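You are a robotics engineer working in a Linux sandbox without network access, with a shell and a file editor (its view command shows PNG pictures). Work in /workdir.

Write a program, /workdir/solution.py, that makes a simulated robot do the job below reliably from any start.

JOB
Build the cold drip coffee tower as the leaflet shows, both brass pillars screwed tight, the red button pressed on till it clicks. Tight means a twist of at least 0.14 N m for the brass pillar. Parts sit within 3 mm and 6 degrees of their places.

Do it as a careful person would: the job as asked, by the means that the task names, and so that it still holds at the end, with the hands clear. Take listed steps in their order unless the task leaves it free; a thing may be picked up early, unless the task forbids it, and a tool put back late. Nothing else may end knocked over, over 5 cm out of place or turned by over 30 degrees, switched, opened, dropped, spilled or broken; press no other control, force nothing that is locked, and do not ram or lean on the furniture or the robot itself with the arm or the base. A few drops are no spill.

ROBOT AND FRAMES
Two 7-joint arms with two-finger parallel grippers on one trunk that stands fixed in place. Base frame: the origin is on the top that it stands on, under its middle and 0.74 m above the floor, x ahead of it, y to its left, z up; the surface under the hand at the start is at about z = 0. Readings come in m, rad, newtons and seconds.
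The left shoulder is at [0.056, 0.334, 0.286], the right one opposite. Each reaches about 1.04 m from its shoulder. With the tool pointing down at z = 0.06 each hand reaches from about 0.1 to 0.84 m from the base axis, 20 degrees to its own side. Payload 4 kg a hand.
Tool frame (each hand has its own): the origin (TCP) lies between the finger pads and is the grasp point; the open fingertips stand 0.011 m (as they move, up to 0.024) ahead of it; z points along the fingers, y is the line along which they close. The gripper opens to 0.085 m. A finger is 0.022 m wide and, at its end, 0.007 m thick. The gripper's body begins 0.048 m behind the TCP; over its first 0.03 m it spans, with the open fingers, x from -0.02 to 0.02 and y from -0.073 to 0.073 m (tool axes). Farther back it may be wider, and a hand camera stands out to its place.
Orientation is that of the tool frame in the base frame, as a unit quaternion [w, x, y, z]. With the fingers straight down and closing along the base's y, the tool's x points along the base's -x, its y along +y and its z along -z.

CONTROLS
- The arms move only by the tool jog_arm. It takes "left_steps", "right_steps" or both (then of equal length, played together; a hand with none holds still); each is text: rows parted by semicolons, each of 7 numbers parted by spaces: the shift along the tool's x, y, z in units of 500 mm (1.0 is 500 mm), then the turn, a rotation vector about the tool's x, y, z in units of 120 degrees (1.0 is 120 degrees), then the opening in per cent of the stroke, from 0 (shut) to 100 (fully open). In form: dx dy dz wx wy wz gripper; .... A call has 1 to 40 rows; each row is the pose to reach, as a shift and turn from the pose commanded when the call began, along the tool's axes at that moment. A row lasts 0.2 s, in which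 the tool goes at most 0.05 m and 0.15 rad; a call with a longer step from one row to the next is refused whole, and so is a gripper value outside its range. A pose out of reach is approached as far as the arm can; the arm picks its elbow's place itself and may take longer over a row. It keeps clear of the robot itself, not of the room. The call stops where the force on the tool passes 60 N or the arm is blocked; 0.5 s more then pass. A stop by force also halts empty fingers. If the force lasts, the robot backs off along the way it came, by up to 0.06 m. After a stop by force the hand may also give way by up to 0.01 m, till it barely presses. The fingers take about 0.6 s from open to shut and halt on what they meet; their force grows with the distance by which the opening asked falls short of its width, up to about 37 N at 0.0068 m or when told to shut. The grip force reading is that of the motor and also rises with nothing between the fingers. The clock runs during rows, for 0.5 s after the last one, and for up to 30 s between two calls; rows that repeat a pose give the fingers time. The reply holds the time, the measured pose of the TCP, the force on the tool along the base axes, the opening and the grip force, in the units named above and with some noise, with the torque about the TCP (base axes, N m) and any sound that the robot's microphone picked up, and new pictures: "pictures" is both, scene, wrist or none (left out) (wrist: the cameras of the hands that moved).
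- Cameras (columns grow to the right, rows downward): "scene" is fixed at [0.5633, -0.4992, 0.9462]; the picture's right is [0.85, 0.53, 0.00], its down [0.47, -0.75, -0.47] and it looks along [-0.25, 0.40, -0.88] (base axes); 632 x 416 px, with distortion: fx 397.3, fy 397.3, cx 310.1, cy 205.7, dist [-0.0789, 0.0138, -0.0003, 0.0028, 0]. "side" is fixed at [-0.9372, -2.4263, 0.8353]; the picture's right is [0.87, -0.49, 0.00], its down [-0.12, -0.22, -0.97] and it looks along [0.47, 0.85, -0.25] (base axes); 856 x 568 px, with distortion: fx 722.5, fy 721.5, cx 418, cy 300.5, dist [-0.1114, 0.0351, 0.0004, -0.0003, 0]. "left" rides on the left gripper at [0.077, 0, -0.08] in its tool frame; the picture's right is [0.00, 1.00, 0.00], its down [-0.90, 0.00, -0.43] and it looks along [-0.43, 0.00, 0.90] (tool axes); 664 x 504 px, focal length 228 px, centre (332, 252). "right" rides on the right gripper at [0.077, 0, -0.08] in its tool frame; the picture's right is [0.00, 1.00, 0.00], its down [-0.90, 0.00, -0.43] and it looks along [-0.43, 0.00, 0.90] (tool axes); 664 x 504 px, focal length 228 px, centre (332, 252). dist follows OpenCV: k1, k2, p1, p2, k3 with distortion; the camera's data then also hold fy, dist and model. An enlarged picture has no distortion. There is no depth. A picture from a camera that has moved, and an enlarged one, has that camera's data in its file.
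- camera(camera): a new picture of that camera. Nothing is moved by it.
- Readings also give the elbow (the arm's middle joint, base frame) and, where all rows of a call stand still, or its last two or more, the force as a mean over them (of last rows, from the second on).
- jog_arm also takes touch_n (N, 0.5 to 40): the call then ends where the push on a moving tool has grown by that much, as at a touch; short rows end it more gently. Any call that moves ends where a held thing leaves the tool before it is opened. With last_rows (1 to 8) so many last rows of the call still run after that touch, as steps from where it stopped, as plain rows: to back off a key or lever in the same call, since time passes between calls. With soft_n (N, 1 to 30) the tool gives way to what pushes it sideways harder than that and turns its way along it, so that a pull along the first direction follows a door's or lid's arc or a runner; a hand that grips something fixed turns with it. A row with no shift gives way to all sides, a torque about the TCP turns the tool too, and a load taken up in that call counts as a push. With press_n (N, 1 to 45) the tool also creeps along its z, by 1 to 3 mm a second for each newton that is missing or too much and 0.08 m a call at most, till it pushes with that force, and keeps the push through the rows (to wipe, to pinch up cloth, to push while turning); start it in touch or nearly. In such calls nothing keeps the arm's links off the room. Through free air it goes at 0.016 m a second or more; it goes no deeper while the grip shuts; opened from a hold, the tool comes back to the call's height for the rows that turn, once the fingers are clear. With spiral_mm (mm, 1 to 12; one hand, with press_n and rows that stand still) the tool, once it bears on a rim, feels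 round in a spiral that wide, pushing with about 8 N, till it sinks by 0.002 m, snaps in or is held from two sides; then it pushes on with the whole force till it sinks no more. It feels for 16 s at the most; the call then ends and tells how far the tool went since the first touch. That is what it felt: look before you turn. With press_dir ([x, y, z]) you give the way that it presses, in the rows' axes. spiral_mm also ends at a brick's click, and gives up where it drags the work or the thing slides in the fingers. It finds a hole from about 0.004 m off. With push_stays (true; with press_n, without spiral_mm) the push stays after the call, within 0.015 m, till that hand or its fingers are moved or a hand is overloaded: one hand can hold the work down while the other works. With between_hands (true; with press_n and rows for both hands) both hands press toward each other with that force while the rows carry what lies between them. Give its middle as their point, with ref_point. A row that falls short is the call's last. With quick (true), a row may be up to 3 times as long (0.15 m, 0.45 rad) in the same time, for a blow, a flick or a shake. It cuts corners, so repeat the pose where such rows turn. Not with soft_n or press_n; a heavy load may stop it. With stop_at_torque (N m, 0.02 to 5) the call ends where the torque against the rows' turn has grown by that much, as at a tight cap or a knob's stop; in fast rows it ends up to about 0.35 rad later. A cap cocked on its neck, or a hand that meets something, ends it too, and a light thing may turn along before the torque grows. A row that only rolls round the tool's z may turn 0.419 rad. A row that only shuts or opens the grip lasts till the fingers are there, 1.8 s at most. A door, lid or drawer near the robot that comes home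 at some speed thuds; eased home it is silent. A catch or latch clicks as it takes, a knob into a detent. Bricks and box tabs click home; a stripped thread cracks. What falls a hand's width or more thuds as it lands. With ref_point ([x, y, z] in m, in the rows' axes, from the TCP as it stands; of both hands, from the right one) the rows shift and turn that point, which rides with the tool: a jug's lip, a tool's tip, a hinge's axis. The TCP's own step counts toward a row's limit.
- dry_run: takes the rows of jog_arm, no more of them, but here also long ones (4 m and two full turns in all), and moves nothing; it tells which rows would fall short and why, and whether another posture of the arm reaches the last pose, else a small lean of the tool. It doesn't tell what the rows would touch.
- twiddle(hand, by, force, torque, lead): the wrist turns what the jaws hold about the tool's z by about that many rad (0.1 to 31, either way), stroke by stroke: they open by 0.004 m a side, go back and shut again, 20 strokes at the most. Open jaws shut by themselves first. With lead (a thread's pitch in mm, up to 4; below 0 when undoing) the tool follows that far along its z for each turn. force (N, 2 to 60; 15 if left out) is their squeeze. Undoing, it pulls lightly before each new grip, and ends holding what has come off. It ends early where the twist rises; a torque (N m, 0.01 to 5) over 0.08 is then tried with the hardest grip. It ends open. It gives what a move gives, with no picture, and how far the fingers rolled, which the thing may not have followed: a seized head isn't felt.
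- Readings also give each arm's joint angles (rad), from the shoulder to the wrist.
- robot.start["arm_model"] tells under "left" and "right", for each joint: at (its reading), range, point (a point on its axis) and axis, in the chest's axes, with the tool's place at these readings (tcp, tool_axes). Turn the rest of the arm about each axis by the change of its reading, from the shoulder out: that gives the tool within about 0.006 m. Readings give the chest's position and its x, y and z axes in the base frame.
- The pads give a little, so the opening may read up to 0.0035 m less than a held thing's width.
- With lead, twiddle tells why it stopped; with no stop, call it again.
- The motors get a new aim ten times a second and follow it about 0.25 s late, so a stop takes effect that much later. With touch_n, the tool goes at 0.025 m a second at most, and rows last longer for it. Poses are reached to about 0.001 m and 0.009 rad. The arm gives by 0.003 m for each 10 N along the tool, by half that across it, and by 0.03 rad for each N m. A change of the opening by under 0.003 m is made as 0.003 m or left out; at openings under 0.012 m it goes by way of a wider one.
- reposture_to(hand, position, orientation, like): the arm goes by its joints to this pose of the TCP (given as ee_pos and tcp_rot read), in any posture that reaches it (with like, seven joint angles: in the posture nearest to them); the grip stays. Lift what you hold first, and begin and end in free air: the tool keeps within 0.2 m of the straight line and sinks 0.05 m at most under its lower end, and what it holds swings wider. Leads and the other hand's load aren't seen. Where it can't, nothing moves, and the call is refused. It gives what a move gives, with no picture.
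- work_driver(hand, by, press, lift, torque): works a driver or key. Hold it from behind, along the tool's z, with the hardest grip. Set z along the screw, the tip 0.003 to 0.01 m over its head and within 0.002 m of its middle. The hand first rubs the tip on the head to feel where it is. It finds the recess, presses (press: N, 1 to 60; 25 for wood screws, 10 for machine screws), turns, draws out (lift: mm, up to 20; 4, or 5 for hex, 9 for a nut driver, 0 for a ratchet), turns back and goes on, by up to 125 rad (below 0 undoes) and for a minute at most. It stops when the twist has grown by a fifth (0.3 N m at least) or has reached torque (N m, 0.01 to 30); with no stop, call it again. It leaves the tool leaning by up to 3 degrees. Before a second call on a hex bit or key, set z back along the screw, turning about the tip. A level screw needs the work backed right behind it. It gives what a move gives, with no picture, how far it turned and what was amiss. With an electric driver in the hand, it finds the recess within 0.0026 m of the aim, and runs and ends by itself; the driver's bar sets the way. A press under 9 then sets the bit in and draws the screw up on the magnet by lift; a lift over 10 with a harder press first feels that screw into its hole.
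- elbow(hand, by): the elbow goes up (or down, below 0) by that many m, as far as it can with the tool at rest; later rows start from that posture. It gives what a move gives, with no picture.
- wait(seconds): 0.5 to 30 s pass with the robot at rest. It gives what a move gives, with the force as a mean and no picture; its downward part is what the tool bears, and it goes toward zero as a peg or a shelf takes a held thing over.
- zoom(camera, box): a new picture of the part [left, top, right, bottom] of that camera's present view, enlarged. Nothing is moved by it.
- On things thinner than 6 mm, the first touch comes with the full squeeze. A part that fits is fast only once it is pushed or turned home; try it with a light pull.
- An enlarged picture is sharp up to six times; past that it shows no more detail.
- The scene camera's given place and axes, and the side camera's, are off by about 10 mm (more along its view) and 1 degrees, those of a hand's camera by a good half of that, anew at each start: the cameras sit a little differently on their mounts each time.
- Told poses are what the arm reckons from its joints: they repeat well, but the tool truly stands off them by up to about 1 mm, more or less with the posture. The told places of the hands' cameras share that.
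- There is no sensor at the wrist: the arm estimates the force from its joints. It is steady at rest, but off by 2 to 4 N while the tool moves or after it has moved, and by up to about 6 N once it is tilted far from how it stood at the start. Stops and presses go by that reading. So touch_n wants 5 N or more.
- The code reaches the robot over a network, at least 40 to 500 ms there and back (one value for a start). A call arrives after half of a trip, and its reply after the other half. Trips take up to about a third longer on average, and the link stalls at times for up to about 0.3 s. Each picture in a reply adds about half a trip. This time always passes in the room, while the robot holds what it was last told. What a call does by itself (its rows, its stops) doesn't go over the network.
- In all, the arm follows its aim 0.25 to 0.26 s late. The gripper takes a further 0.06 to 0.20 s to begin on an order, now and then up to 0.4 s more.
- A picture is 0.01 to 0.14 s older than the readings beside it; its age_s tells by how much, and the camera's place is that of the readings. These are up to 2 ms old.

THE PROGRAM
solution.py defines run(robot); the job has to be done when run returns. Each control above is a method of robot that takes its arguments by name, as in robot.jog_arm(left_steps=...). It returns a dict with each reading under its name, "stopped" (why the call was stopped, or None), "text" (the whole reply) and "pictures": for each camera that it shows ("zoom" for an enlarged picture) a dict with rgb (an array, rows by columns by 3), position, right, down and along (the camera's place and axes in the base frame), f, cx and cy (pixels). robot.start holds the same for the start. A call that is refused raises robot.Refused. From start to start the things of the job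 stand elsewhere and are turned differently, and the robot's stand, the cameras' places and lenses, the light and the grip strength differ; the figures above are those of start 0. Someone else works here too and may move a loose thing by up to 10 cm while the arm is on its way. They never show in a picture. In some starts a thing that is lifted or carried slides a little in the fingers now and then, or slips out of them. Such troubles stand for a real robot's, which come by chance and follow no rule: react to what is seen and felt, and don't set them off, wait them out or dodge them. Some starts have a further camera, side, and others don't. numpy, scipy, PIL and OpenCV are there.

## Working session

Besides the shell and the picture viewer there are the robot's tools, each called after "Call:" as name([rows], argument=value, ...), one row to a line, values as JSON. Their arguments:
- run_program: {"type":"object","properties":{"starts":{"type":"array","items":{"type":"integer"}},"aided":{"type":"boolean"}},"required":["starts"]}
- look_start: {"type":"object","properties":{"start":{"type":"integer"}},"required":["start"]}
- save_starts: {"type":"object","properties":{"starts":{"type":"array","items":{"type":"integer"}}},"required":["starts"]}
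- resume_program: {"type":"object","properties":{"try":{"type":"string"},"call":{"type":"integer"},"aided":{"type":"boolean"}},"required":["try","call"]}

Start 0 reads:
time: 0.0
left_ee_pos: [0.3982, 0.2303, 0.3218]
left_tcp_rot: [0.0, 0.0, 1.0, 0.0]
left_wrist_force: [0.0, 0.0, 0.0]
left_ft_torque: [0.0, 0.0, 0.0]
left_grip_width: 0.0853
left_gripper_force: 0.1
left_joint angles: [-0.735, 0.557, -1.613, 1.667, 0.557, 1.51, 2.218]
left_elbow: [0.2131, 0.484, 0.6469]
right_ee_pos: [0.3658, -0.0878, 0.3449]
right_tcp_rot: [0.0, 0.0, 1.0, 0.0]
right_wrist_force: [0.0, 0.0, 0.0]
right_ft_torque: [0.0, 0.0, 0.0]
right_grip_width: 0.0853
right_gripper_force: 0.0
right_joint angles: [0.398, 0.208, -0.337, 1.515, 0.07, 1.429, 2.403]
right_elbow: [0.14, -0.303, 0.698]
chest position: [-0.0, -0.0002, 0.2857]
chest axes: [[1.0, 0.0, 0.0], [0.0, 1.0, 0.0], [0.0, 0.0, 1.0]]
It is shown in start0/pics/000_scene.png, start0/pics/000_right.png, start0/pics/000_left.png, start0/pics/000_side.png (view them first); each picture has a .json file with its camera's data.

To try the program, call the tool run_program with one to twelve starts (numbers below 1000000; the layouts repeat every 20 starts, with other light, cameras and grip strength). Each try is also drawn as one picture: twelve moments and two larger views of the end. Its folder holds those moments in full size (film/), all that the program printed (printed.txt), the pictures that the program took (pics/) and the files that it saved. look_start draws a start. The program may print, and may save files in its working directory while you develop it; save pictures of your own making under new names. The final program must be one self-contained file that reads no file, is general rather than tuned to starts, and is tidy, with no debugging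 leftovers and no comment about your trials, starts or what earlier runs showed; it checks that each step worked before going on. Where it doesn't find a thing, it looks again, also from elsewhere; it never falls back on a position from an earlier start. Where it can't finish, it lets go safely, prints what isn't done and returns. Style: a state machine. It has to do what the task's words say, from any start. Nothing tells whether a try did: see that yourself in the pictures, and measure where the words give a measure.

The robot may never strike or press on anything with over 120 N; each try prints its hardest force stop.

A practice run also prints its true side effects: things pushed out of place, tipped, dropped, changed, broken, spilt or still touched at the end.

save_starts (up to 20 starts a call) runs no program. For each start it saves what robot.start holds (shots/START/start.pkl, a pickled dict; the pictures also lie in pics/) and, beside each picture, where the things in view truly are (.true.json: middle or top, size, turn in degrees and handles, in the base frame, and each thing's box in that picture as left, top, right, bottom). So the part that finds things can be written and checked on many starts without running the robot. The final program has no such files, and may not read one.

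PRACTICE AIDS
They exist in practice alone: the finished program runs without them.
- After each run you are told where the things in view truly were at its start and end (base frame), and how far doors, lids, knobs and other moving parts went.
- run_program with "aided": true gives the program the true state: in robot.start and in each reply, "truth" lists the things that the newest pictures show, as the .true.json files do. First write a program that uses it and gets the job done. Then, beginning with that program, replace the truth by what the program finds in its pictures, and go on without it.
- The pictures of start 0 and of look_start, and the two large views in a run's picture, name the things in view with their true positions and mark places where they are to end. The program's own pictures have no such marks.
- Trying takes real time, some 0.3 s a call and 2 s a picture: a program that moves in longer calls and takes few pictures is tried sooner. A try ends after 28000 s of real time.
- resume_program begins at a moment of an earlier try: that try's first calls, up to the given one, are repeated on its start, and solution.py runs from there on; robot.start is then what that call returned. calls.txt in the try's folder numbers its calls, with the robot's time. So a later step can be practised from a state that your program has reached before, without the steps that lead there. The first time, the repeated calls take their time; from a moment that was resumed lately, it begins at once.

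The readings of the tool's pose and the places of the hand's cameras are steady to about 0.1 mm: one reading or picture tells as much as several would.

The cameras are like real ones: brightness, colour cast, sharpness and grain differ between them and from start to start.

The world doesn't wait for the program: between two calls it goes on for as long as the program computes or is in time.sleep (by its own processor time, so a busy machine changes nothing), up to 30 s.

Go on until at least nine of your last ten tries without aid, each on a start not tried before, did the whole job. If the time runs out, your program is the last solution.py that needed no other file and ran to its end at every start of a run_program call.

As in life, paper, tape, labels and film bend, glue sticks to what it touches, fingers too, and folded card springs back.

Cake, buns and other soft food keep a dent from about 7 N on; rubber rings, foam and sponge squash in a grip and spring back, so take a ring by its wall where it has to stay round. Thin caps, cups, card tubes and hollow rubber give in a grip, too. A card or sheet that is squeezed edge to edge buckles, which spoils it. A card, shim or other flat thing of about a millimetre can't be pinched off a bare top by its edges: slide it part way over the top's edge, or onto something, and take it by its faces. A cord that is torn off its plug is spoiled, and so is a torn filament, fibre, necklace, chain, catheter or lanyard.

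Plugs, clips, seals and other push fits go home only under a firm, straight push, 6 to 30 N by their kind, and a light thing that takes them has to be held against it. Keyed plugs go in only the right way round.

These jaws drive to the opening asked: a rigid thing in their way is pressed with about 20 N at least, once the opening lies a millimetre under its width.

```bash
cd /workdir; ls -laR . | head -50; cat start0/pics/*.json; nproc; free -g; python3 -c "import cv2, scipy, numpy, sys; print(cv2.__version__, scipy.__version__, numpy.__version__, sys.version)"
```

```text
.:
total 16
drwxr-xr-x  4 agent agent 4096 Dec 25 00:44 .
drwxr-xr-x 22 root  root  4096 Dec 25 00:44 ..
drwxr-xr-x  2 agent agent 4096 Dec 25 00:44 pics
drwxr-xr-x  3 agent agent 4096 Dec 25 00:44 start0

./pics:
total 8
drwxr-xr-x 2 agent agent 4096 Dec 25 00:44 .
drwxr-xr-x 4 agent agent 4096 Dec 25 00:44 ..

./start0:
total 12
drwxr-xr-x 3 agent agent 4096 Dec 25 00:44 .
drwxr-xr-x 4 agent agent 4096 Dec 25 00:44 ..
drwxr-xr-x 2 agent agent 4096 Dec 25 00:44 pics

./start0/pics:
total 1936
drwxr-xr-x 2 agent agent   4096 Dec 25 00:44 .
drwxr-xr-x 3 agent agent   4096 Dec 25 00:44 ..
-rw-r--r-- 1 agent agent    197 Jan  1  1970 000_left.json
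-rw-r--r-- 1 agent agent 511110 Jan  1  1970 000_left.png
-rw-r--r-- 1 agent agent    197 Jan  1  1970 000_right.json
-rw-r--r-- 1 agent agent 435943 Jan  1  1970 000_right.png
-rw-r--r-- 1 agent agent    275 Jan  1  1970 000_scene.json
-rw-r--r-- 1 agent agent 356087 Jan  1  1970 000_scene.png
-rw-r--r-- 1 agent agent    278 Jan  1  1970 000_side.json
-rw-r--r-- 1 agent agent 647486 Jan  1  1970 000_side.png
{"position": [0.3212, 0.2315, 0.4017], "right": [-0.0008, 1.0, -0.0019], "down": [0.9024, 0.0015, 0.4307], "along": [0.4307, -0.0014, -0.9024], "f": 227.5, "cx": 332.0, "cy": 252.0, "age_s": 0.135}{"position": [0.2881, -0.0878, 0.4249], "right": [0.0003, 1.0, -0.0013], "down": [0.9028, 0.0003, 0.4299], "along": [0.4299, -0.0014, -0.9028], "f": 227.5, "cx": 332.0, "cy": 252.0, "age_s": 0.114}{"position": [0.5633, -0.4992, 0.9462], "right": [0.8488, 0.5286, 0.0], "down": [0.4671, -0.75, -0.4682], "along": [-0.2475, 0.3975, -0.8836], "f": 397.3, "cx": 310.1, "cy": 205.7, "fy": 397.3, "dist": [-0.0789, 0.0138, -0.0003, 0.0028, 0], "model": "radial", "age_s": 0.114}{"position": [-0.9372, -2.4263, 0.8353], "right": [0.874, -0.4859, 0.0], "down": [-0.1207, -0.2171, -0.9686], "along": [0.4707, 0.8466, -0.2484], "f": 722.5, "cx": 418.0, "cy": 300.5, "fy": 721.5, "dist": [-0.1114, 0.0351, 0.0004, -0.0003, 0], "model": "radial", "age_s": 0.111}2
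               total        used        free      shared  buff/cache   available
Mem:               3           0           3           0           0           3
Swap:              0           0           0
4.12.0 1.16.1 2.3.5 3.13.15 (main, Aug  5 2026, 12:25:43) [GCC 15.3.0]
```

View /workdir/start0/pics/000_scene.png

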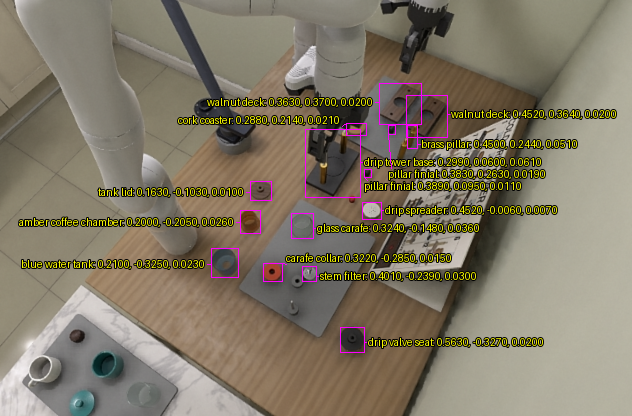

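View /workdir/start0/pics/000_right.png

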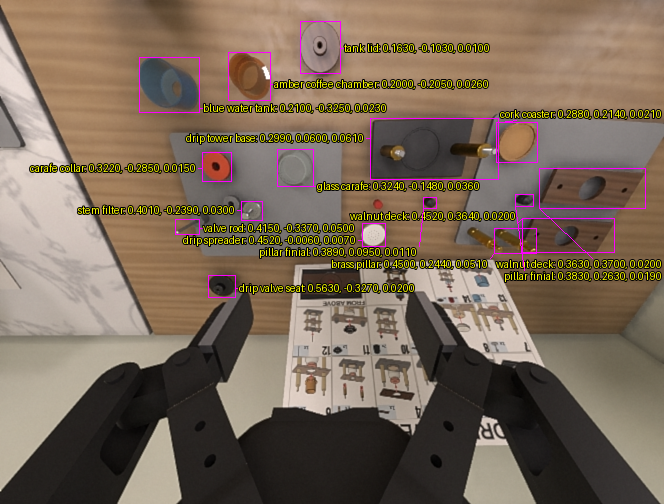

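View /workdir/start0/pics/000_left.png

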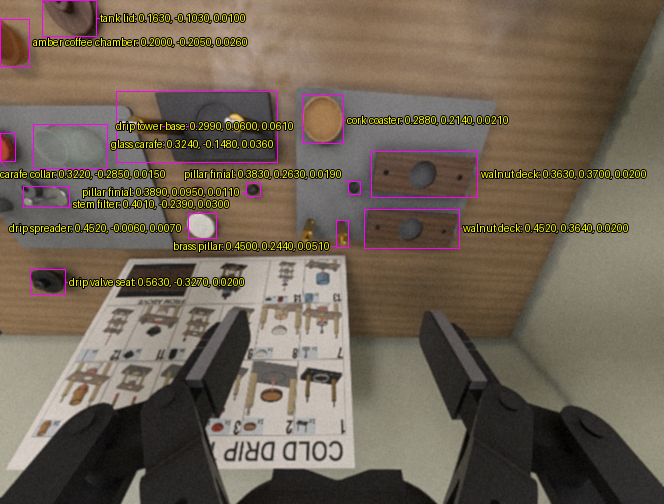

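View /workdir/start0/pics/000_side.png

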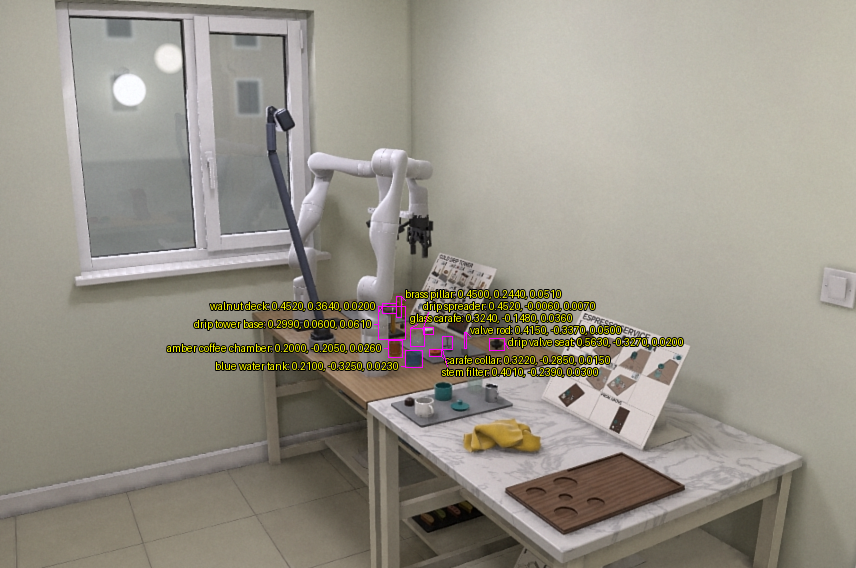

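Call:
save_starts(starts=[0,1,2,3,4,5,6,7,8,9,10,11,12,13,14,15,16,17,18,19])

```text
shots/0: start.pkl, pics/000_scene.true.json, pics/000_right.true.json, pics/000_left.true.json, pics/000_side.true.json
shots/1: start.pkl, pics/000_scene.true.json, pics/000_right.true.json, pics/000_left.true.json, pics/000_side.true.json
shots/2: start.pkl, pics/000_scene.true.json, pics/000_right.true.json, pics/000_left.true.json, pics/000_side.true.json
shots/3: start.pkl, pics/000_scene.true.json, pics/000_right.true.json, pics/000_left.true.json, pics/000_side.true.json
shots/4: start.pkl, pics/000_scene.true.json, pics/000_right.true.json, pics/000_left.true.json, pics/000_side.true.json
shots/5: start.pkl, pics/000_scene.true.json, pics/000_right.true.json, pics/000_left.true.json, pics/000_side.true.json
shots/6: start.pkl, pics/000_scene.true.json, pics/000_right.true.json, pics/000_left.true.json, pics/000_side.true.json
shots/7: start.pkl, pics/000_scene.true.json, pics/000_right.true.json, pics/000_left.true.json, pics/000_side.true.json
shots/8: start.pkl, pics/000_scene.true.json, pics/000_right.true.json, pics/000_left.true.json, pics/000_side.true.json
shots/9: start.pkl, pics/000_scene.true.json, pics/000_right.true.json, pics/000_left.true.json, pics/000_side.true.json
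shots/10: start.pkl, pics/000_scene.true.json, pics/000_right.true.json, pics/000_left.true.json, pics/000_side.true.json
shots/11: start.pkl, pics/000_scene.true.json, pics/000_right.true.json, pics/000_left.true.json, pics/000_side.true.json
shots/12: start.pkl, pics/000_scene.true.json, pics/000_right.true.json, pics/000_left.true.json, pics/000_side.true.json
shots/13: start.pkl, pics/000_scene.true.json, pics/000_right.true.json, pics/000_left.true.json, pics/000_side.true.json
shots/14: start.pkl, pics/000_scene.true.json, pics/000_right.true.json, pics/000_left.true.json, pics/000_side.true.json
shots/15: start.pkl, pics/000_scene.true.json, pics/000_right.true.json, pics/000_left.true.json, pics/000_side.true.json
shots/16: start.pkl, pics/000_scene.true.json, pics/000_right.true.json, pics/000_left.true.json, pics/000_side.true.json
shots/17: start.pkl, pics/000_scene.true.json, pics/000_right.true.json, pics/000_left.true.json, pics/000_side.true.json
shots/18: start.pkl, pics/000_scene.true.json, pics/000_right.true.json, pics/000_left.true.json, pics/000_side.true.json
shots/19: start.pkl, pics/000_scene.true.json, pics/000_right.true.json, pics/000_left.true.json, pics/000_side.true.json
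```

```bash
cd /workdir; ls shots/0 shots/0/pics; python3 -c "
import json,pickle
d=json.load(open('shots/0/pics/000_scene.true.json'))
print(type(d))
for t in (d if isinstance(d,list) else d.items()): print(t)
s=pickle.load(open('shots/0/start.pkl','rb'))
for k,v in s.items():
    if k=='pictures': print({c:{kk:(vv.shape if hasattr(vv,'shape') else vv) for kk,vv in p.items()} for c,p in v.items()})
    else: print(k,':',v)
"
```

```text
shots/0:
pics
start.pkl

shots/0/pics:
000_left.json
000_left.png
000_left.true.json
000_right.json
000_right.png
000_right.true.json
000_scene.json
000_scene.png
000_scene.true.json
000_side.json
000_side.png
000_side.true.json
<class 'dict'>
('time_s', 0.0)
('things', [{'name': 'drip tower base', 'centre': [0.299, 0.06, 0.061], 'size': [0.16, 0.09, 0.121], 'yaw': -89.0, 'tilt': 0, 'foot_top_z': [0.0, 0.121], 'box': [305, 129, 360, 197]}, {'name': 'cork coaster', 'centre': [0.288, 0.214, 0.021], 'size': [0.058, 0.058, 0.009], 'yaw': -93.0, 'tilt': 0, 'foot_top_z': [0.016, 0.025], 'box': [346, 123, 366, 135]}, {'name': 'glass carafe', 'centre': [0.324, -0.148, 0.036], 'size': [0.056, 0.056, 0.056], 'yaw': 165.0, 'tilt': 0, 'foot_top_z': [0.008, 0.064], 'box': [291, 213, 313, 238]}, {'name': 'carafe collar', 'centre': [0.322, -0.285, 0.015], 'size': [0.046, 0.046, 0.014], 'yaw': -98.0, 'tilt': 0, 'foot_top_z': [0.008, 0.022], 'box': [263, 263, 282, 281]}, {'name': 'walnut deck', 'centre': [0.363, 0.37, 0.02], 'size': [0.152, 0.06, 0.008], 'yaw': -93.0, 'tilt': 0, 'foot_top_z': [0.016, 0.024], 'box': [379, 83, 421, 124]}, {'name': 'walnut deck', 'centre': [0.452, 0.364, 0.02], 'size': [0.152, 0.06, 0.008], 'yaw': -93.0, 'tilt': 0, 'foot_top_z': [0.016, 0.024], 'box': [406, 95, 447, 137]}, {'name': 'pillar finial', 'centre': [0.383, 0.263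, 0.019], 'size': [0.018, 0.018, 0.023], 'yaw': 13.0, 'tilt': 0, 'foot_top_z': [0.008, 0.031], 'box': [388, 125, 395, 134]}, {'name': 'pillar finial', 'centre': [0.389, 0.095, 0.011], 'size': [0.018, 0.018, 0.023], 'yaw': 179.0, 'tilt': 0, 'foot_top_z': [0.0, 0.023], 'box': [364, 169, 371, 177]}, {'name': 'amber coffee chamber', 'centre': [0.2, -0.205, 0.026], 'size': [0.052, 0.052, 0.052], 'yaw': 171.0, 'tilt': 0, 'foot_top_z': [0.0, 0.052], 'box': [240, 210, 260, 233]}, {'name': 'stem filter', 'centre': [0.401, -0.239, 0.03], 'size': [0.034, 0.034, 0.044], 'yaw': -169.0, 'tilt': 0, 'foot_top_z': [0.008, 0.052], 'box': [302, 266, 316, 281]}, {'name': 'drip spreader', 'centre': [0.452, -0.006, 0.007], 'size': [0.046, 0.046, 0.014], 'yaw': -125.0, 'tilt': 0, 'foot_top_z': [0.0, 0.014], 'box': [362, 202, 381, 219]}, {'name': 'drip valve seat', 'centre': [0.563, -0.327, 0.02], 'size': [0.054, 0.054, 0.04], 'yaw': 154.0, 'tilt': 0, 'foot_top_z': [0.0, 0.04], 'box': [340, 327, 364, 352]}, {'name': 'valve rod', 'centre': [0.415, -0.337, 0.05], 'size': [0.005, 0.005, 0.085], 'yaw': -90.0, 'tilt': 0, 'foot_top_z': [0.008, 0.093]}, {'name': 'blue water tank', 'centre': [0.21, -0.325, 0.023], 'size': [0.058, 0.058, 0.046], 'yaw': -58.0, 'tilt': 0, 'foot_top_z': [0.0, 0.046], 'box': [211, 248, 238, 277]}, {'name': 'tank lid', 'centre': [0.163, -0.103, 0.01], 'size': [0.058, 0.058, 0.02], 'yaw': 24.0, 'tilt': 0, 'foot_top_z': [0.0, 0.021], 'box': [250, 181, 271, 200]}, {'name': 'brass pillar', 'centre': [0.45, 0.244, 0.051], 'size': [0.018, 0.018, 0.087], 'yaw': -93.0, 'tilt': 0, 'foot_top_z': [0.008, 0.095], 'box': [407, 125, 417, 148]}])
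stopped : None
text : time: 0.0
left_ee_pos: [0.3982, 0.2303, 0.3218]
left_tcp_rot: [0.0, 0.0, 1.0, 0.0]
left_wrist_force: [0.0, 0.0, 0.0]
left_ft_torque: [0.0, 0.0, 0.0]
left_grip_width: 0.0853
left_gripper_force: 0.1
left_joint angles: [-0.735, 0.557, -1.613, 1.667, 0.557, 1.51, 2.218]
left_elbow: [0.2131, 0.484, 0.6469]
right_ee_pos: [0.3658, -0.0878, 0.3449]
right_tcp_rot: [0.0, 0.0, 1.0, 0.0]
right_wrist_force: [0.0, 0.0, 0.0]
right_ft_torque: [0.0, 0.0, 0.0]
right_grip_width: 0.0853
right_gripper_force: 0.0
right_joint angles: [0.398, 0.208, -0.337, 1.515, 0.07, 1.429, 2.403]
right_elbow: [0.14, -0.303, 0.698]
chest position: [-0.0, -0.0002, 0.2857]
chest axes: [[1.0, 0.0, 0.0], [0.0, 1.0, 0.0], [0.0, 0.0, 1.0]]
time : 0.0
left_ee_pos : [0.3982, 0.2303, 0.3218]
left_tcp_rot : [0.0, 0.0, 1.0, 0.0]
left_wrist_force : [0.0, 0.0, 0.0]
left_ft_torque : [0.0, 0.0, 0.0]
left_grip_width : 0.0853
left_gripper_force : 0.1
left_joint angles : [-0.735, 0.557, -1.613, 1.667, 0.557, 1.51, 2.218]
left_elbow : [0.2131, 0.484, 0.6469]
right_ee_pos : [0.3658, -0.0878, 0.3449]
right_tcp_rot : [0.0, 0.0, 1.0, 0.0]
right_wrist_force : [0.0, 0.0, 0.0]
right_ft_torque : [0.0, 0.0, 0.0]
right_grip_width : 0.0853
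right_gripper_force : 0.0
right_joint angles : [0.398, 0.208, -0.337, 1.515, 0.07, 1.429, 2.403]
right_elbow : [0.14, -0.303, 0.698]
chest position : [-0.0, -0.0002, 0.2857]
chest axes : [[1.0, 0.0, 0.0], [0.0, 1.0, 0.0], [0.0, 0.0, 1.0]]
{'scene': {'position': (3,), 'right': (3,), 'down': (3,), 'along': (3,), 'f': 397.3, 'cx': 310.1, 'cy': 205.7, 'fy': 397.3, 'dist': (5,), 'model': 'radial', 'age_s': 0.114, 'rgb': (416, 632, 3)}, 'right': {'position': (3,), 'right': (3,), 'down': (3,), 'along': (3,), 'f': 227.5, 'cx': 332.0, 'cy': 252.0, 'age_s': 0.114, 'rgb': (504, 664, 3)}, 'left': {'position': (3,), 'right': (3,), 'down': (3,), 'along': (3,), 'f': 227.5, 'cx': 332.0, 'cy': 252.0, 'age_s': 0.135, 'rgb': (504, 664, 3)}, 'side': {'position': (3,), 'right': (3,), 'down': (3,), 'along': (3,), 'f': 722.5, 'cx': 418.0, 'cy': 300.5, 'fy': 721.5, 'dist': (5,), 'model': 'radial', 'age_s': 0.111, 'rgb': (568, 856, 3)}}
arm_model : {'left': {'at': [-0.73409, 0.55589, -1.61199, 1.66661, 0.55711, 1.51041, 2.21866], 'range': [[-3.05433, 3.05433], [-2.19911, 2.19911], [-3.05433, 3.05433], [0.03491, 2.53073], [-3.05433, 3.05433], [-2.04204, 2.04204], [-3.05433, 3.05433]], 'point': [[0.06, 0.33, -0.1283], [0.0564, 0.334, 0.0], [0.1346, 0.4131, 0.1787], [0.2128, 0.4841, 0.3608], [0.3343, 0.3148, 0.3517], [0.398, 0.2304, 0.3454], [0.398, 0.2303, 0.178]], 'axis': [[0.0, 0.0, -1.0], [-0.6699, 0.7424, 0.0], [0.3918, 0.3535, 0.8494], [0.6576, 0.538, -0.5273], [0.603, -0.7955, -0.0596], [0.7969, 0.6041, 0.0005], [0.0008, -0.0002, -1.0]], 'slides': [False, False, False, False, False, False, False], 'tcp': [0.3982, 0.2303, 0.0359], 'tool_axes': [[-1.0, -0.0007, -0.0008], [-0.0007, 1.0, -0.0002], [0.0008, -0.0002, -1.0]]}, 'right': {'at': [0.39846, 0.20717, -0.33755, 1.51564, 0.06894, 1.42995,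 2.40262], 'range': [[-3.05433, 3.05433], [-2.19911, 2.19911], [-3.05433, 3.05433], [0.03491, 2.53073], [-3.05433, 3.05433], [-2.04204, 2.04204], [-3.05433, 3.05433]], 'point': [[0.06, -0.33, -0.1283], [0.0621, -0.335, 0.0], [0.1044, -0.324, 0.2059], [0.1401, -0.3025, 0.4122], [0.2884, -0.1588, 0.3835], [0.3658, -0.088, 0.3687], [0.3658, -0.0878, 0.2012]], 'axis': [[0.0, 0.0, 1.0], [-0.388, 0.9217, 0.0], [-0.1896, -0.0798, -0.9786], [-0.6648, 0.7439, 0.0681], [-0.7319, -0.6668, 0.1399], [-0.6735, 0.7392, -0.0001], [-0.0004, -0.0002, 1.0]], 'slides': [False, False, False, False, False, False, False], 'tcp': [0.3658, -0.0878, 0.0592], 'tool_axes': [[-1.0, 0.0, -0.0004], [0.0, 1.0, 0.0002], [0.0004, 0.0002, -1.0]]}}
```

```bash
cd /workdir; mkdir -p dev; cat > dev/lib0.py <<'EOF'
import numpy as np, cv2, pickle, json
from scipy.spatial.transform import Rotation as Rot
DOWN = np.array([[-1.,0,0],[0,1,0],[0,0,-1]])
def q2R(q): return Rot.from_quat([q[1],q[2],q[3],q[0]]).as_matrix()
def R2q(R):
    x,y,z,w = Rot.from_matrix(R).as_quat(); return [w,x,y,z]
def rz(a): return Rot.from_euler('z',a,degrees=True).as_matrix()
def ry(a): return Rot.from_euler('y',a,degrees=True).as_matrix()
def rx(a): return Rot.from_euler('x',a,degrees=True).as_matrix()
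class Arm:
    def __init__(s, robot, side):
        s.r=robot; s.side=side
        s.p=np.array(robot.start[side+'_ee_pos']); s.R=q2R(robot.start[side+'_tcp_rot']); s.g=100
    def go(s,p,R=None,g=None,step=0.045,**kw):
        p=np.array(p,float); R=s.R if R is None else R; g=s.g if g is None else g
        d=s.R.T@(p-s.p); w=Rot.from_matrix(s.R.T@R).as_rotvec()
        n=max(1,int(np.ceil(max(np.linalg.norm(d)/step,np.linalg.norm(w)/0.14))))
        rows=[' '.join('%.6f'%v for v in list(d*k/n/0.5)+list(w*k/n/(2*np.pi/3))+[g]) for k in range(1,n+1)]
        out=s.r.jog_arm(**{s.side+'_steps':';'.join(rows)},**kw)
        s.p=p; s.R=R; s.g=g
        return out
def save(name,pic):
    cv2.imwrite(name+'.png',pic['rgb'][:,:,::-1])
    json.dump({k:(np.asarray(v).tolist() if not isinstance(v,str) else v) for k,v in pic.items() if k!='rgb'},open(name+'.json','w'))
EOF
cat dev/lib0.py > solution.py; cat >> solution.py <<'EOF'
def run(robot):
    R=Arm(robot,'right'); L=Arm(robot,'left')
    o=L.go([0.35,0.42,0.35]); print(o['text'])
    o=R.go([0.45,0.05,0.25],ry(-30)@DOWN,pictures='both'); print(o['text'])
    for b in ([166,20,498,272],[166,20,332,146],[332,20,498,146],[166,146,332,272],[332,146,498,272]):
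        z=robot.zoom(camera='right',box=b); print(z['text'], {k:(v.shape if k=='rgb' else v) for k,v in z['pictures']['zoom'].items()})
EOF
```

```text
(no output)
```

Call:
run_program(starts=[0], aided=true)

```text
start 0: the program ran to its end; ended at 7 s after 7 calls; force stops 0; side effects: none; picture: runs/002_start0/film.png
truly, at the start (base frame, m): drip tower base middle [0.299, 0.06, 0.061], turned -89.0 degrees; cork coaster middle [0.288, 0.214, 0.021], turned -93.0 degrees; glass carafe middle [0.324, -0.148, 0.036], turned 165.0 degrees; carafe collar middle [0.322, -0.285, 0.015], turned -98.0 degrees; walnut deck middle [0.363, 0.37, 0.02], turned -93.0 degrees; walnut deck middle [0.452, 0.364, 0.02], turned -93.0 degrees; pillar finial middle [0.383, 0.263, 0.019], turned 13.0 degrees; pillar finial middle [0.389, 0.095, 0.011], turned 179.0 degrees; amber coffee chamber middle [0.2, -0.205, 0.026], turned 171.0 degrees; stem filter middle [0.401, -0.239, 0.03], turned -169.0 degrees; drip spreader middle [0.452, -0.006, 0.007], turned -125.0 degrees; drip valve seat middle [0.563, -0.327, 0.02], turned 154.0 degrees; valve rod middle [0.415, -0.337, 0.05], turned -90.0 degrees; blue water tank middle [0.21, -0.325, 0.023], turned -58.0 degrees; tank lid middle [0.163, -0.103, 0.01], turned 24.0 degrees; brass pillar middle [0.45, 0.244, 0.051], turned -93.0 degrees
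truly, at the end (base frame, m): drip tower base middle [0.299, 0.06, 0.061], turned -89.0 degrees; cork coaster middle [0.288, 0.214, 0.021], turned -93.0 degrees; glass carafe middle [0.324, -0.148, 0.036], turned 165.0 degrees; carafe collar middle [0.322, -0.285, 0.015], turned -98.0 degrees; walnut deck middle [0.363, 0.37, 0.02], turned -93.0 degrees; walnut deck middle [0.452, 0.364, 0.02], turned -93.0 degrees; pillar finial middle [0.383, 0.263, 0.019], turned 13.0 degrees; pillar finial middle [0.389, 0.095, 0.011], turned 179.0 degrees; amber coffee chamber middle [0.2, -0.205, 0.026], turned 171.0 degrees; stem filter middle [0.401, -0.239, 0.03], turned -169.0 degrees; drip spreader middle [0.452, -0.006, 0.007], turned -125.0 degrees; drip valve seat middle [0.563, -0.327, 0.02], turned 154.0 degrees; valve rod middle [0.415, -0.337, 0.05], turned -90.0 degrees; blue water tank middle [0.21, -0.325, 0.023], turned -58.0 degrees; tank lid middle [0.163, -0.103, 0.01], turned 24.0 degrees; brass pillar middle [0.45, 0.244, 0.051], turned -93.0 degrees
eft joints allow a turn about the tool's z of: [0.873, -6.283]
chest position: [-0.0, -0.0002, 0.2857]
chest axes: [[1.0, 0.0, 0.0], [0.0, 1.0, 0.0], [0.0, 0.0, 1.0]]
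time: 4.3
left_ee_pos: [0.3504, 0.4196, 0.3497]
left_tcp_rot: [0.0, 0.0, 1.0, 0.0]
left_wrist_force: [0.2, -0.9, -1.2]
left_ft_torque: [-0.03, 0.08, 0.05]
left_grip_width: 0.0853
left_gripper_force: 0.1
left_joint angles: [-1.379, 0.716, -1.984, 1.714, 0.654, 1.724, 2.539]
left_elbow: [0.0982, 0.5999, 0.607]
right_ee_pos: [0.4499, 0.05, 0.2495]
right_tcp_rot: [0.257, 0.0, 0.966, -0.002]
right_wrist_force: [-0.7, 1.9, -0.1]
right_ft_torque: [-0.3, -0.06, -0.18]
right_grip_width: 0.0853
right_gripper_force: 0.1
right_joint angles: [0.841, 0.44, -0.248, 1.642, 0.716, 0.929, 1.689]
right_elbow: [0.182, -0.201, 0.6669]
right joints allow a turn about the tool's z of: [6.283, -1.571]
chest position: [-0.0, -0.0002, 0.2857]
chest axes: [[1.0, 0.0, 0.0], [0.0, 1.0, 0.0], [0.0, 0.0, 1.0]]
2.00 times; it has an f, cx and cy of its own {'position': array([0.3431, 0.0497, 0.2811]), 'right': array([-8.0e-04,  1.0e+00, -1.9e-03]), 'down': array([0.5682, 0.002 , 0.8228]), 'along': array([ 8.228e-01, -5.000e-04, -5.682e-01]), 'f': 454.9, 'cx': 332.0, 'cy': 464.0, 'age_s': 0.114, 'rgb': (504, 664, 3)}
4.00 times; it has an f, cx and cy of its own {'position': array([0.343 , 0.0497, 0.281 ]), 'right': array([-9.e-04,  1.e+00, -2.e-03]), 'down': array([0.5682, 0.0021, 0.8228]), 'along': array([ 8.228e-01, -4.000e-04, -5.682e-01]), 'f': 909.8, 'cx': 664.0, 'cy': 928.0, 'age_s': 0.135, 'rgb': (504, 664, 3)}
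4.00 times; it has an f, cx and cy of its own {'position': array([0.343 , 0.0497, 0.281 ]), 'right': array([-9.0e-04,  1.0e+00, -1.9e-03]), 'down': array([0.5682, 0.0021, 0.8229]), 'along': array([ 8.229e-01, -4.000e-04, -5.682e-01]), 'f': 909.8, 'cx': 0.0, 'cy': 928.0, 'age_s': 0.108, 'rgb': (504, 664, 3)}
4.00 times; it has an f, cx and cy of its own {'position': array([0.343 , 0.0497, 0.281 ]), 'right': array([-9.e-04,  1.e+00, -2.e-03]), 'down': array([0.5682, 0.0021, 0.8228]), 'along': array([ 8.228e-01, -4.000e-04, -5.682e-01]), 'f': 909.8, 'cx': 664.0, 'cy': 424.0, 'age_s': 0.139, 'rgb': (504, 664, 3)}
4.00 times; it has an f, cx and cy of its own {'position': array([0.343 , 0.0497, 0.281 ]), 'right': array([-9.e-04,  1.e+00, -2.e-03]), 'down': array([0.5682, 0.0021, 0.8229]), 'along': array([ 8.229e-01, -4.000e-04, -5.682e-01]), 'f': 909.8, 'cx': 0.0, 'cy': 424.0, 'age_s': 0.126, 'rgb': (504, 664, 3)}
```

```bash
cd /workdir; ls -R runs/002_start0; cat runs/002_start0/calls.txt
```

```text
runs/002_start0:
calls.txt
film
film.png
pics
printed.txt
solution.py

runs/002_start0/film:
00_0s.png
01_0s.png
02_0s.png
03_4s.png
04_4s.png
05_4s.png
06_4s.png
07_4s.png
08_4s.png
09_7s.png
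10_7s.png
11_7s.png

runs/002_start0/pics:
000_left.json
000_left.png
000_right.json
000_right.png
000_scene.json
000_scene.png
000_side.json
000_side.png
002_right.json
002_right.png
002_scene.json
002_scene.png
003_zoom.json
003_zoom.png
004_zoom.json
004_zoom.png
005_zoom.json
005_zoom.png
006_zoom.json
006_zoom.png
007_zoom.json
007_zoom.png
1 2.5 s jog_arm
2 4.3 s jog_arm
3 5.0 s zoom
4 5.5 s zoom
5 6.1 s zoom
6 6.6 s zoom
7 7.1 s zoom
```

View /workdir/runs/002_start0/pics/002_right.png

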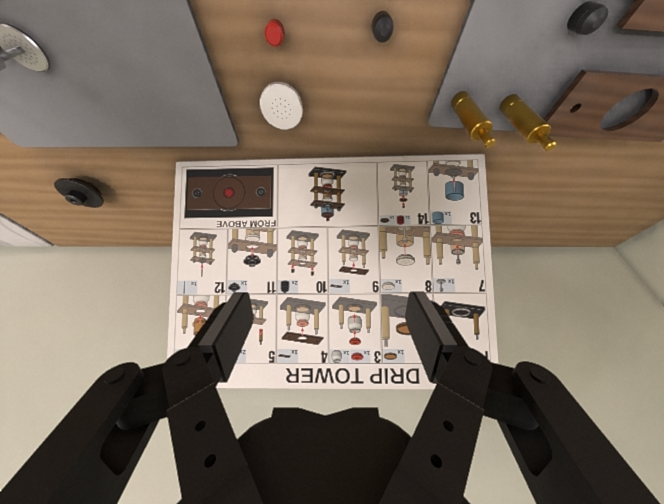

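```bash
cd /workdir; cat dev/lib0.py > solution.py; cat >> solution.py <<'EOF'
def run(robot):
    R=Arm(robot,'right'); L=Arm(robot,'left')
    o=L.go([0.35,0.42,0.35])
    o=R.go([0.47,0.05,0.35],ry(-58)@DOWN,pictures='wrist'); print(o['text'])
    for y in (0,95,190):
      for x in (150,270,390):
        z=robot.zoom(camera='right',box=[x,y,x+132,y+100])
EOF
```

```text
(no output)
```

Call:
run_program(starts=[0])

```text
start 0: the program ran to its end; ended at 10 s after 11 calls; force stops 0; side effects: none; picture: runs/003_start0/film.png
truly, at the start (base frame, m): drip tower base middle [0.299, 0.06, 0.061], turned -89.0 degrees; cork coaster middle [0.288, 0.214, 0.021], turned -93.0 degrees; glass carafe middle [0.324, -0.148, 0.036], turned 165.0 degrees; carafe collar middle [0.322, -0.285, 0.015], turned -98.0 degrees; walnut deck middle [0.363, 0.37, 0.02], turned -93.0 degrees; walnut deck middle [0.452, 0.364, 0.02], turned -93.0 degrees; pillar finial middle [0.383, 0.263, 0.019], turned 13.0 degrees; pillar finial middle [0.389, 0.095, 0.011], turned 179.0 degrees; amber coffee chamber middle [0.2, -0.205, 0.026], turned 171.0 degrees; stem filter middle [0.401, -0.239, 0.03], turned -169.0 degrees; drip spreader middle [0.452, -0.006, 0.007], turned -125.0 degrees; drip valve seat middle [0.563, -0.327, 0.02], turned 154.0 degrees; valve rod middle [0.415, -0.337, 0.05], turned -90.0 degrees; blue water tank middle [0.21, -0.325, 0.023], turned -58.0 degrees; tank lid middle [0.163, -0.103, 0.01], turned 24.0 degrees; brass pillar middle [0.45, 0.244, 0.051], turned -93.0 degrees
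truly, at the end (base frame, m): drip tower base middle [0.299, 0.06, 0.061], turned -89.0 degrees; cork coaster middle [0.288, 0.214, 0.021], turned -93.0 degrees; glass carafe middle [0.324, -0.148, 0.036], turned 165.0 degrees; carafe collar middle [0.322, -0.285, 0.015], turned -98.0 degrees; walnut deck middle [0.363, 0.37, 0.02], turned -93.0 degrees; walnut deck middle [0.452, 0.364, 0.02], turned -93.0 degrees; pillar finial middle [0.383, 0.263, 0.019], turned 13.0 degrees; pillar finial middle [0.389, 0.095, 0.011], turned 179.0 degrees; amber coffee chamber middle [0.2, -0.205, 0.026], turned 171.0 degrees; stem filter middle [0.401, -0.239, 0.03], turned -169.0 degrees; drip spreader middle [0.452, -0.006, 0.007], turned -125.0 degrees; drip valve seat middle [0.563, -0.327, 0.02], turned 154.0 degrees; valve rod middle [0.415, -0.337, 0.05], turned -90.0 degrees; blue water tank middle [0.21, -0.325, 0.023], turned -58.0 degrees; tank lid middle [0.163, -0.103, 0.01], turned 24.0 degrees; brass pillar middle [0.45, 0.244, 0.051], turned -93.0 degrees
time: 5.0
left_ee_pos: [0.3501, 0.4193, 0.35]
left_tcp_rot: [0.0, 0.0, 1.0, 0.0]
left_wrist_force: [1.3, -1.3, -0.5]
left_ft_torque: [-0.02, 0.2, -0.04]
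left_grip_width: 0.0853
left_gripper_force: 0.1
left_joint angles: [-1.379, 0.716, -1.986, 1.714, 0.653, 1.724, 2.538]
left_elbow: [0.0982, 0.5989, 0.607]
right_ee_pos: [0.4694, 0.05, 0.3507]
right_tcp_rot: [0.485, -0.001, 0.875, 0.0]
right_wrist_force: [-1.3, 0.8, 0.7]
right_ft_torque: [-0.03, 0.2, -0.17]
right_grip_width: 0.0853
right_gripper_force: 0.1
right_joint angles: [0.993, 0.361, -0.276, 1.782, 1.295, 1.087, 1.187]
right_elbow: [0.1449, -0.21, 0.6801]
right joints allow a turn about the tool's z of: [4.189, -1.92]
chest position: [-0.0, -0.0002, 0.2857]
chest axes: [[1.0, 0.0, 0.0], [0.0, 1.0, 0.0], [0.0, 0.0, 1.0]]
```

View /workdir/runs/003_start0/pics/002_right.png

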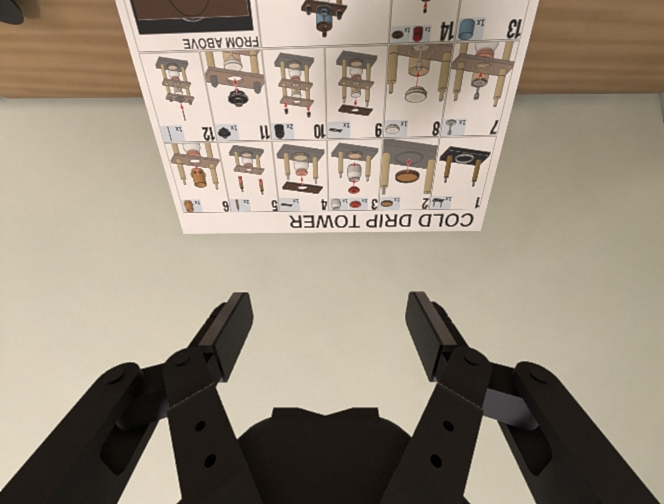

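```bash
cd /workdir; cat dev/lib0.py > solution.py; cat >> solution.py <<'EOF'
def run(robot):
    R=Arm(robot,'right'); L=Arm(robot,'left')
    o=L.go([0.35,0.42,0.35])
    o=R.go([0.49,0.05,0.31],ry(-42)@DOWN,pictures='wrist')
    for y in (0,95,190):
      for x in (130,260,390):
        z=robot.zoom(camera='right',box=[x,y,x+140,y+106])
EOF
```

```text
(no output)
```

Call:
run_program(starts=[0], aided=true)

```text
start 0: the program ran to its end; ended at 10 s after 11 calls; force stops 0; side effects: none; picture: runs/004_start0/film.png
truly, at the start (base frame, m): drip tower base middle [0.299, 0.06, 0.061], turned -89.0 degrees; cork coaster middle [0.288, 0.214, 0.021], turned -93.0 degrees; glass carafe middle [0.324, -0.148, 0.036], turned 165.0 degrees; carafe collar middle [0.322, -0.285, 0.015], turned -98.0 degrees; walnut deck middle [0.363, 0.37, 0.02], turned -93.0 degrees; walnut deck middle [0.452, 0.364, 0.02], turned -93.0 degrees; pillar finial middle [0.383, 0.263, 0.019], turned 13.0 degrees; pillar finial middle [0.389, 0.095, 0.011], turned 179.0 degrees; amber coffee chamber middle [0.2, -0.205, 0.026], turned 171.0 degrees; stem filter middle [0.401, -0.239, 0.03], turned -169.0 degrees; drip spreader middle [0.452, -0.006, 0.007], turned -125.0 degrees; drip valve seat middle [0.563, -0.327, 0.02], turned 154.0 degrees; valve rod middle [0.415, -0.337, 0.05], turned -90.0 degrees; blue water tank middle [0.21, -0.325, 0.023], turned -58.0 degrees; tank lid middle [0.163, -0.103, 0.01], turned 24.0 degrees; brass pillar middle [0.45, 0.244, 0.051], turned -93.0 degrees
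truly, at the end (base frame, m): drip tower base middle [0.299, 0.06, 0.061], turned -89.0 degrees; cork coaster middle [0.288, 0.214, 0.021], turned -93.0 degrees; glass carafe middle [0.324, -0.148, 0.036], turned 165.0 degrees; carafe collar middle [0.322, -0.285, 0.015], turned -98.0 degrees; walnut deck middle [0.363, 0.37, 0.02], turned -93.0 degrees; walnut deck middle [0.452, 0.364, 0.02], turned -93.0 degrees; pillar finial middle [0.383, 0.263, 0.019], turned 13.0 degrees; pillar finial middle [0.389, 0.095, 0.011], turned 179.0 degrees; amber coffee chamber middle [0.2, -0.205, 0.026], turned 171.0 degrees; stem filter middle [0.401, -0.239, 0.03], turned -169.0 degrees; drip spreader middle [0.452, -0.006, 0.007], turned -125.0 degrees; drip valve seat middle [0.563, -0.327, 0.02], turned 154.0 degrees; valve rod middle [0.415, -0.337, 0.05], turned -90.0 degrees; blue water tank middle [0.21, -0.325, 0.023], turned -58.0 degrees; tank lid middle [0.163, -0.103, 0.01], turned 24.0 degrees; brass pillar middle [0.45, 0.244, 0.051], turned -93.0 degrees
```

View /workdir/runs/004_start0/pics/002_right.png

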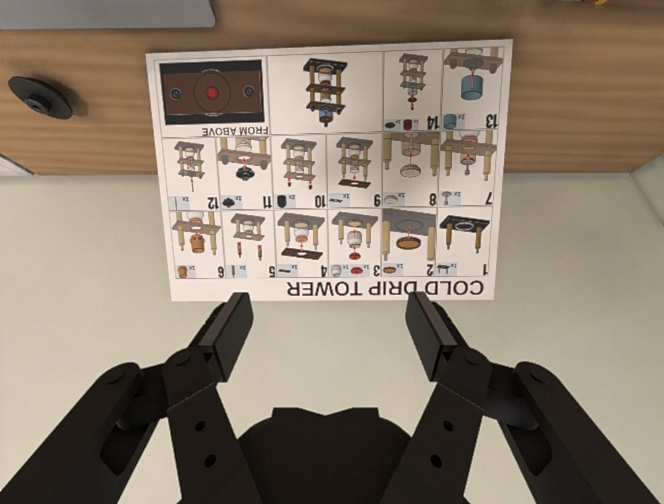

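```bash
cd /workdir; cat > dev/stitch.py <<'EOF'
import cv2, numpy as np, json, glob
d='runs/004_start0/pics/'
m=json.load(open(d+'002_right.json'))
src=np.float32([[494,299],[171,301],[145,53],[513,39]])
W,H=2100,1480
dst=np.float32([[0,0],[W,0],[W,H],[0,H]])
Hm=cv2.getPerspectiveTransform(src,dst)
out=np.zeros((H,W,3),np.uint8)
for f in sorted(glob.glob(d+'*zoom.png')):
    z=json.load(open(f[:-3]+'json')); im=cv2.imread(f)
    s=m['f']/z['f']
    A=np.array([[s,0,m['cx']-s*z['cx']],[0,s,m['cy']-s*z['cy']],[0,0,1]])
    w=cv2.warpPerspective(im,Hm@A,(W,H),flags=cv2.INTER_CUBIC); k=cv2.warpPerspective(np.ones(im.shape[:2],np.uint8),Hm@A,(W,H),flags=cv2.INTER_NEAREST)
    k=cv2.erode(k,np.ones((7,7),np.uint8))>0
    out[k]=w[k]
cv2.imwrite('dev/leaflet.png',out)
cv2.imwrite('dev/leaf_a.png',out[100:1050,:1060]);cv2.imwrite('dev/leaf_b.png',out[100:1050,1040:]);cv2.imwrite('dev/leaf_c.png',out[1000:,:])
EOF
python3 dev/stitch.py
```

```text
(no output)
```

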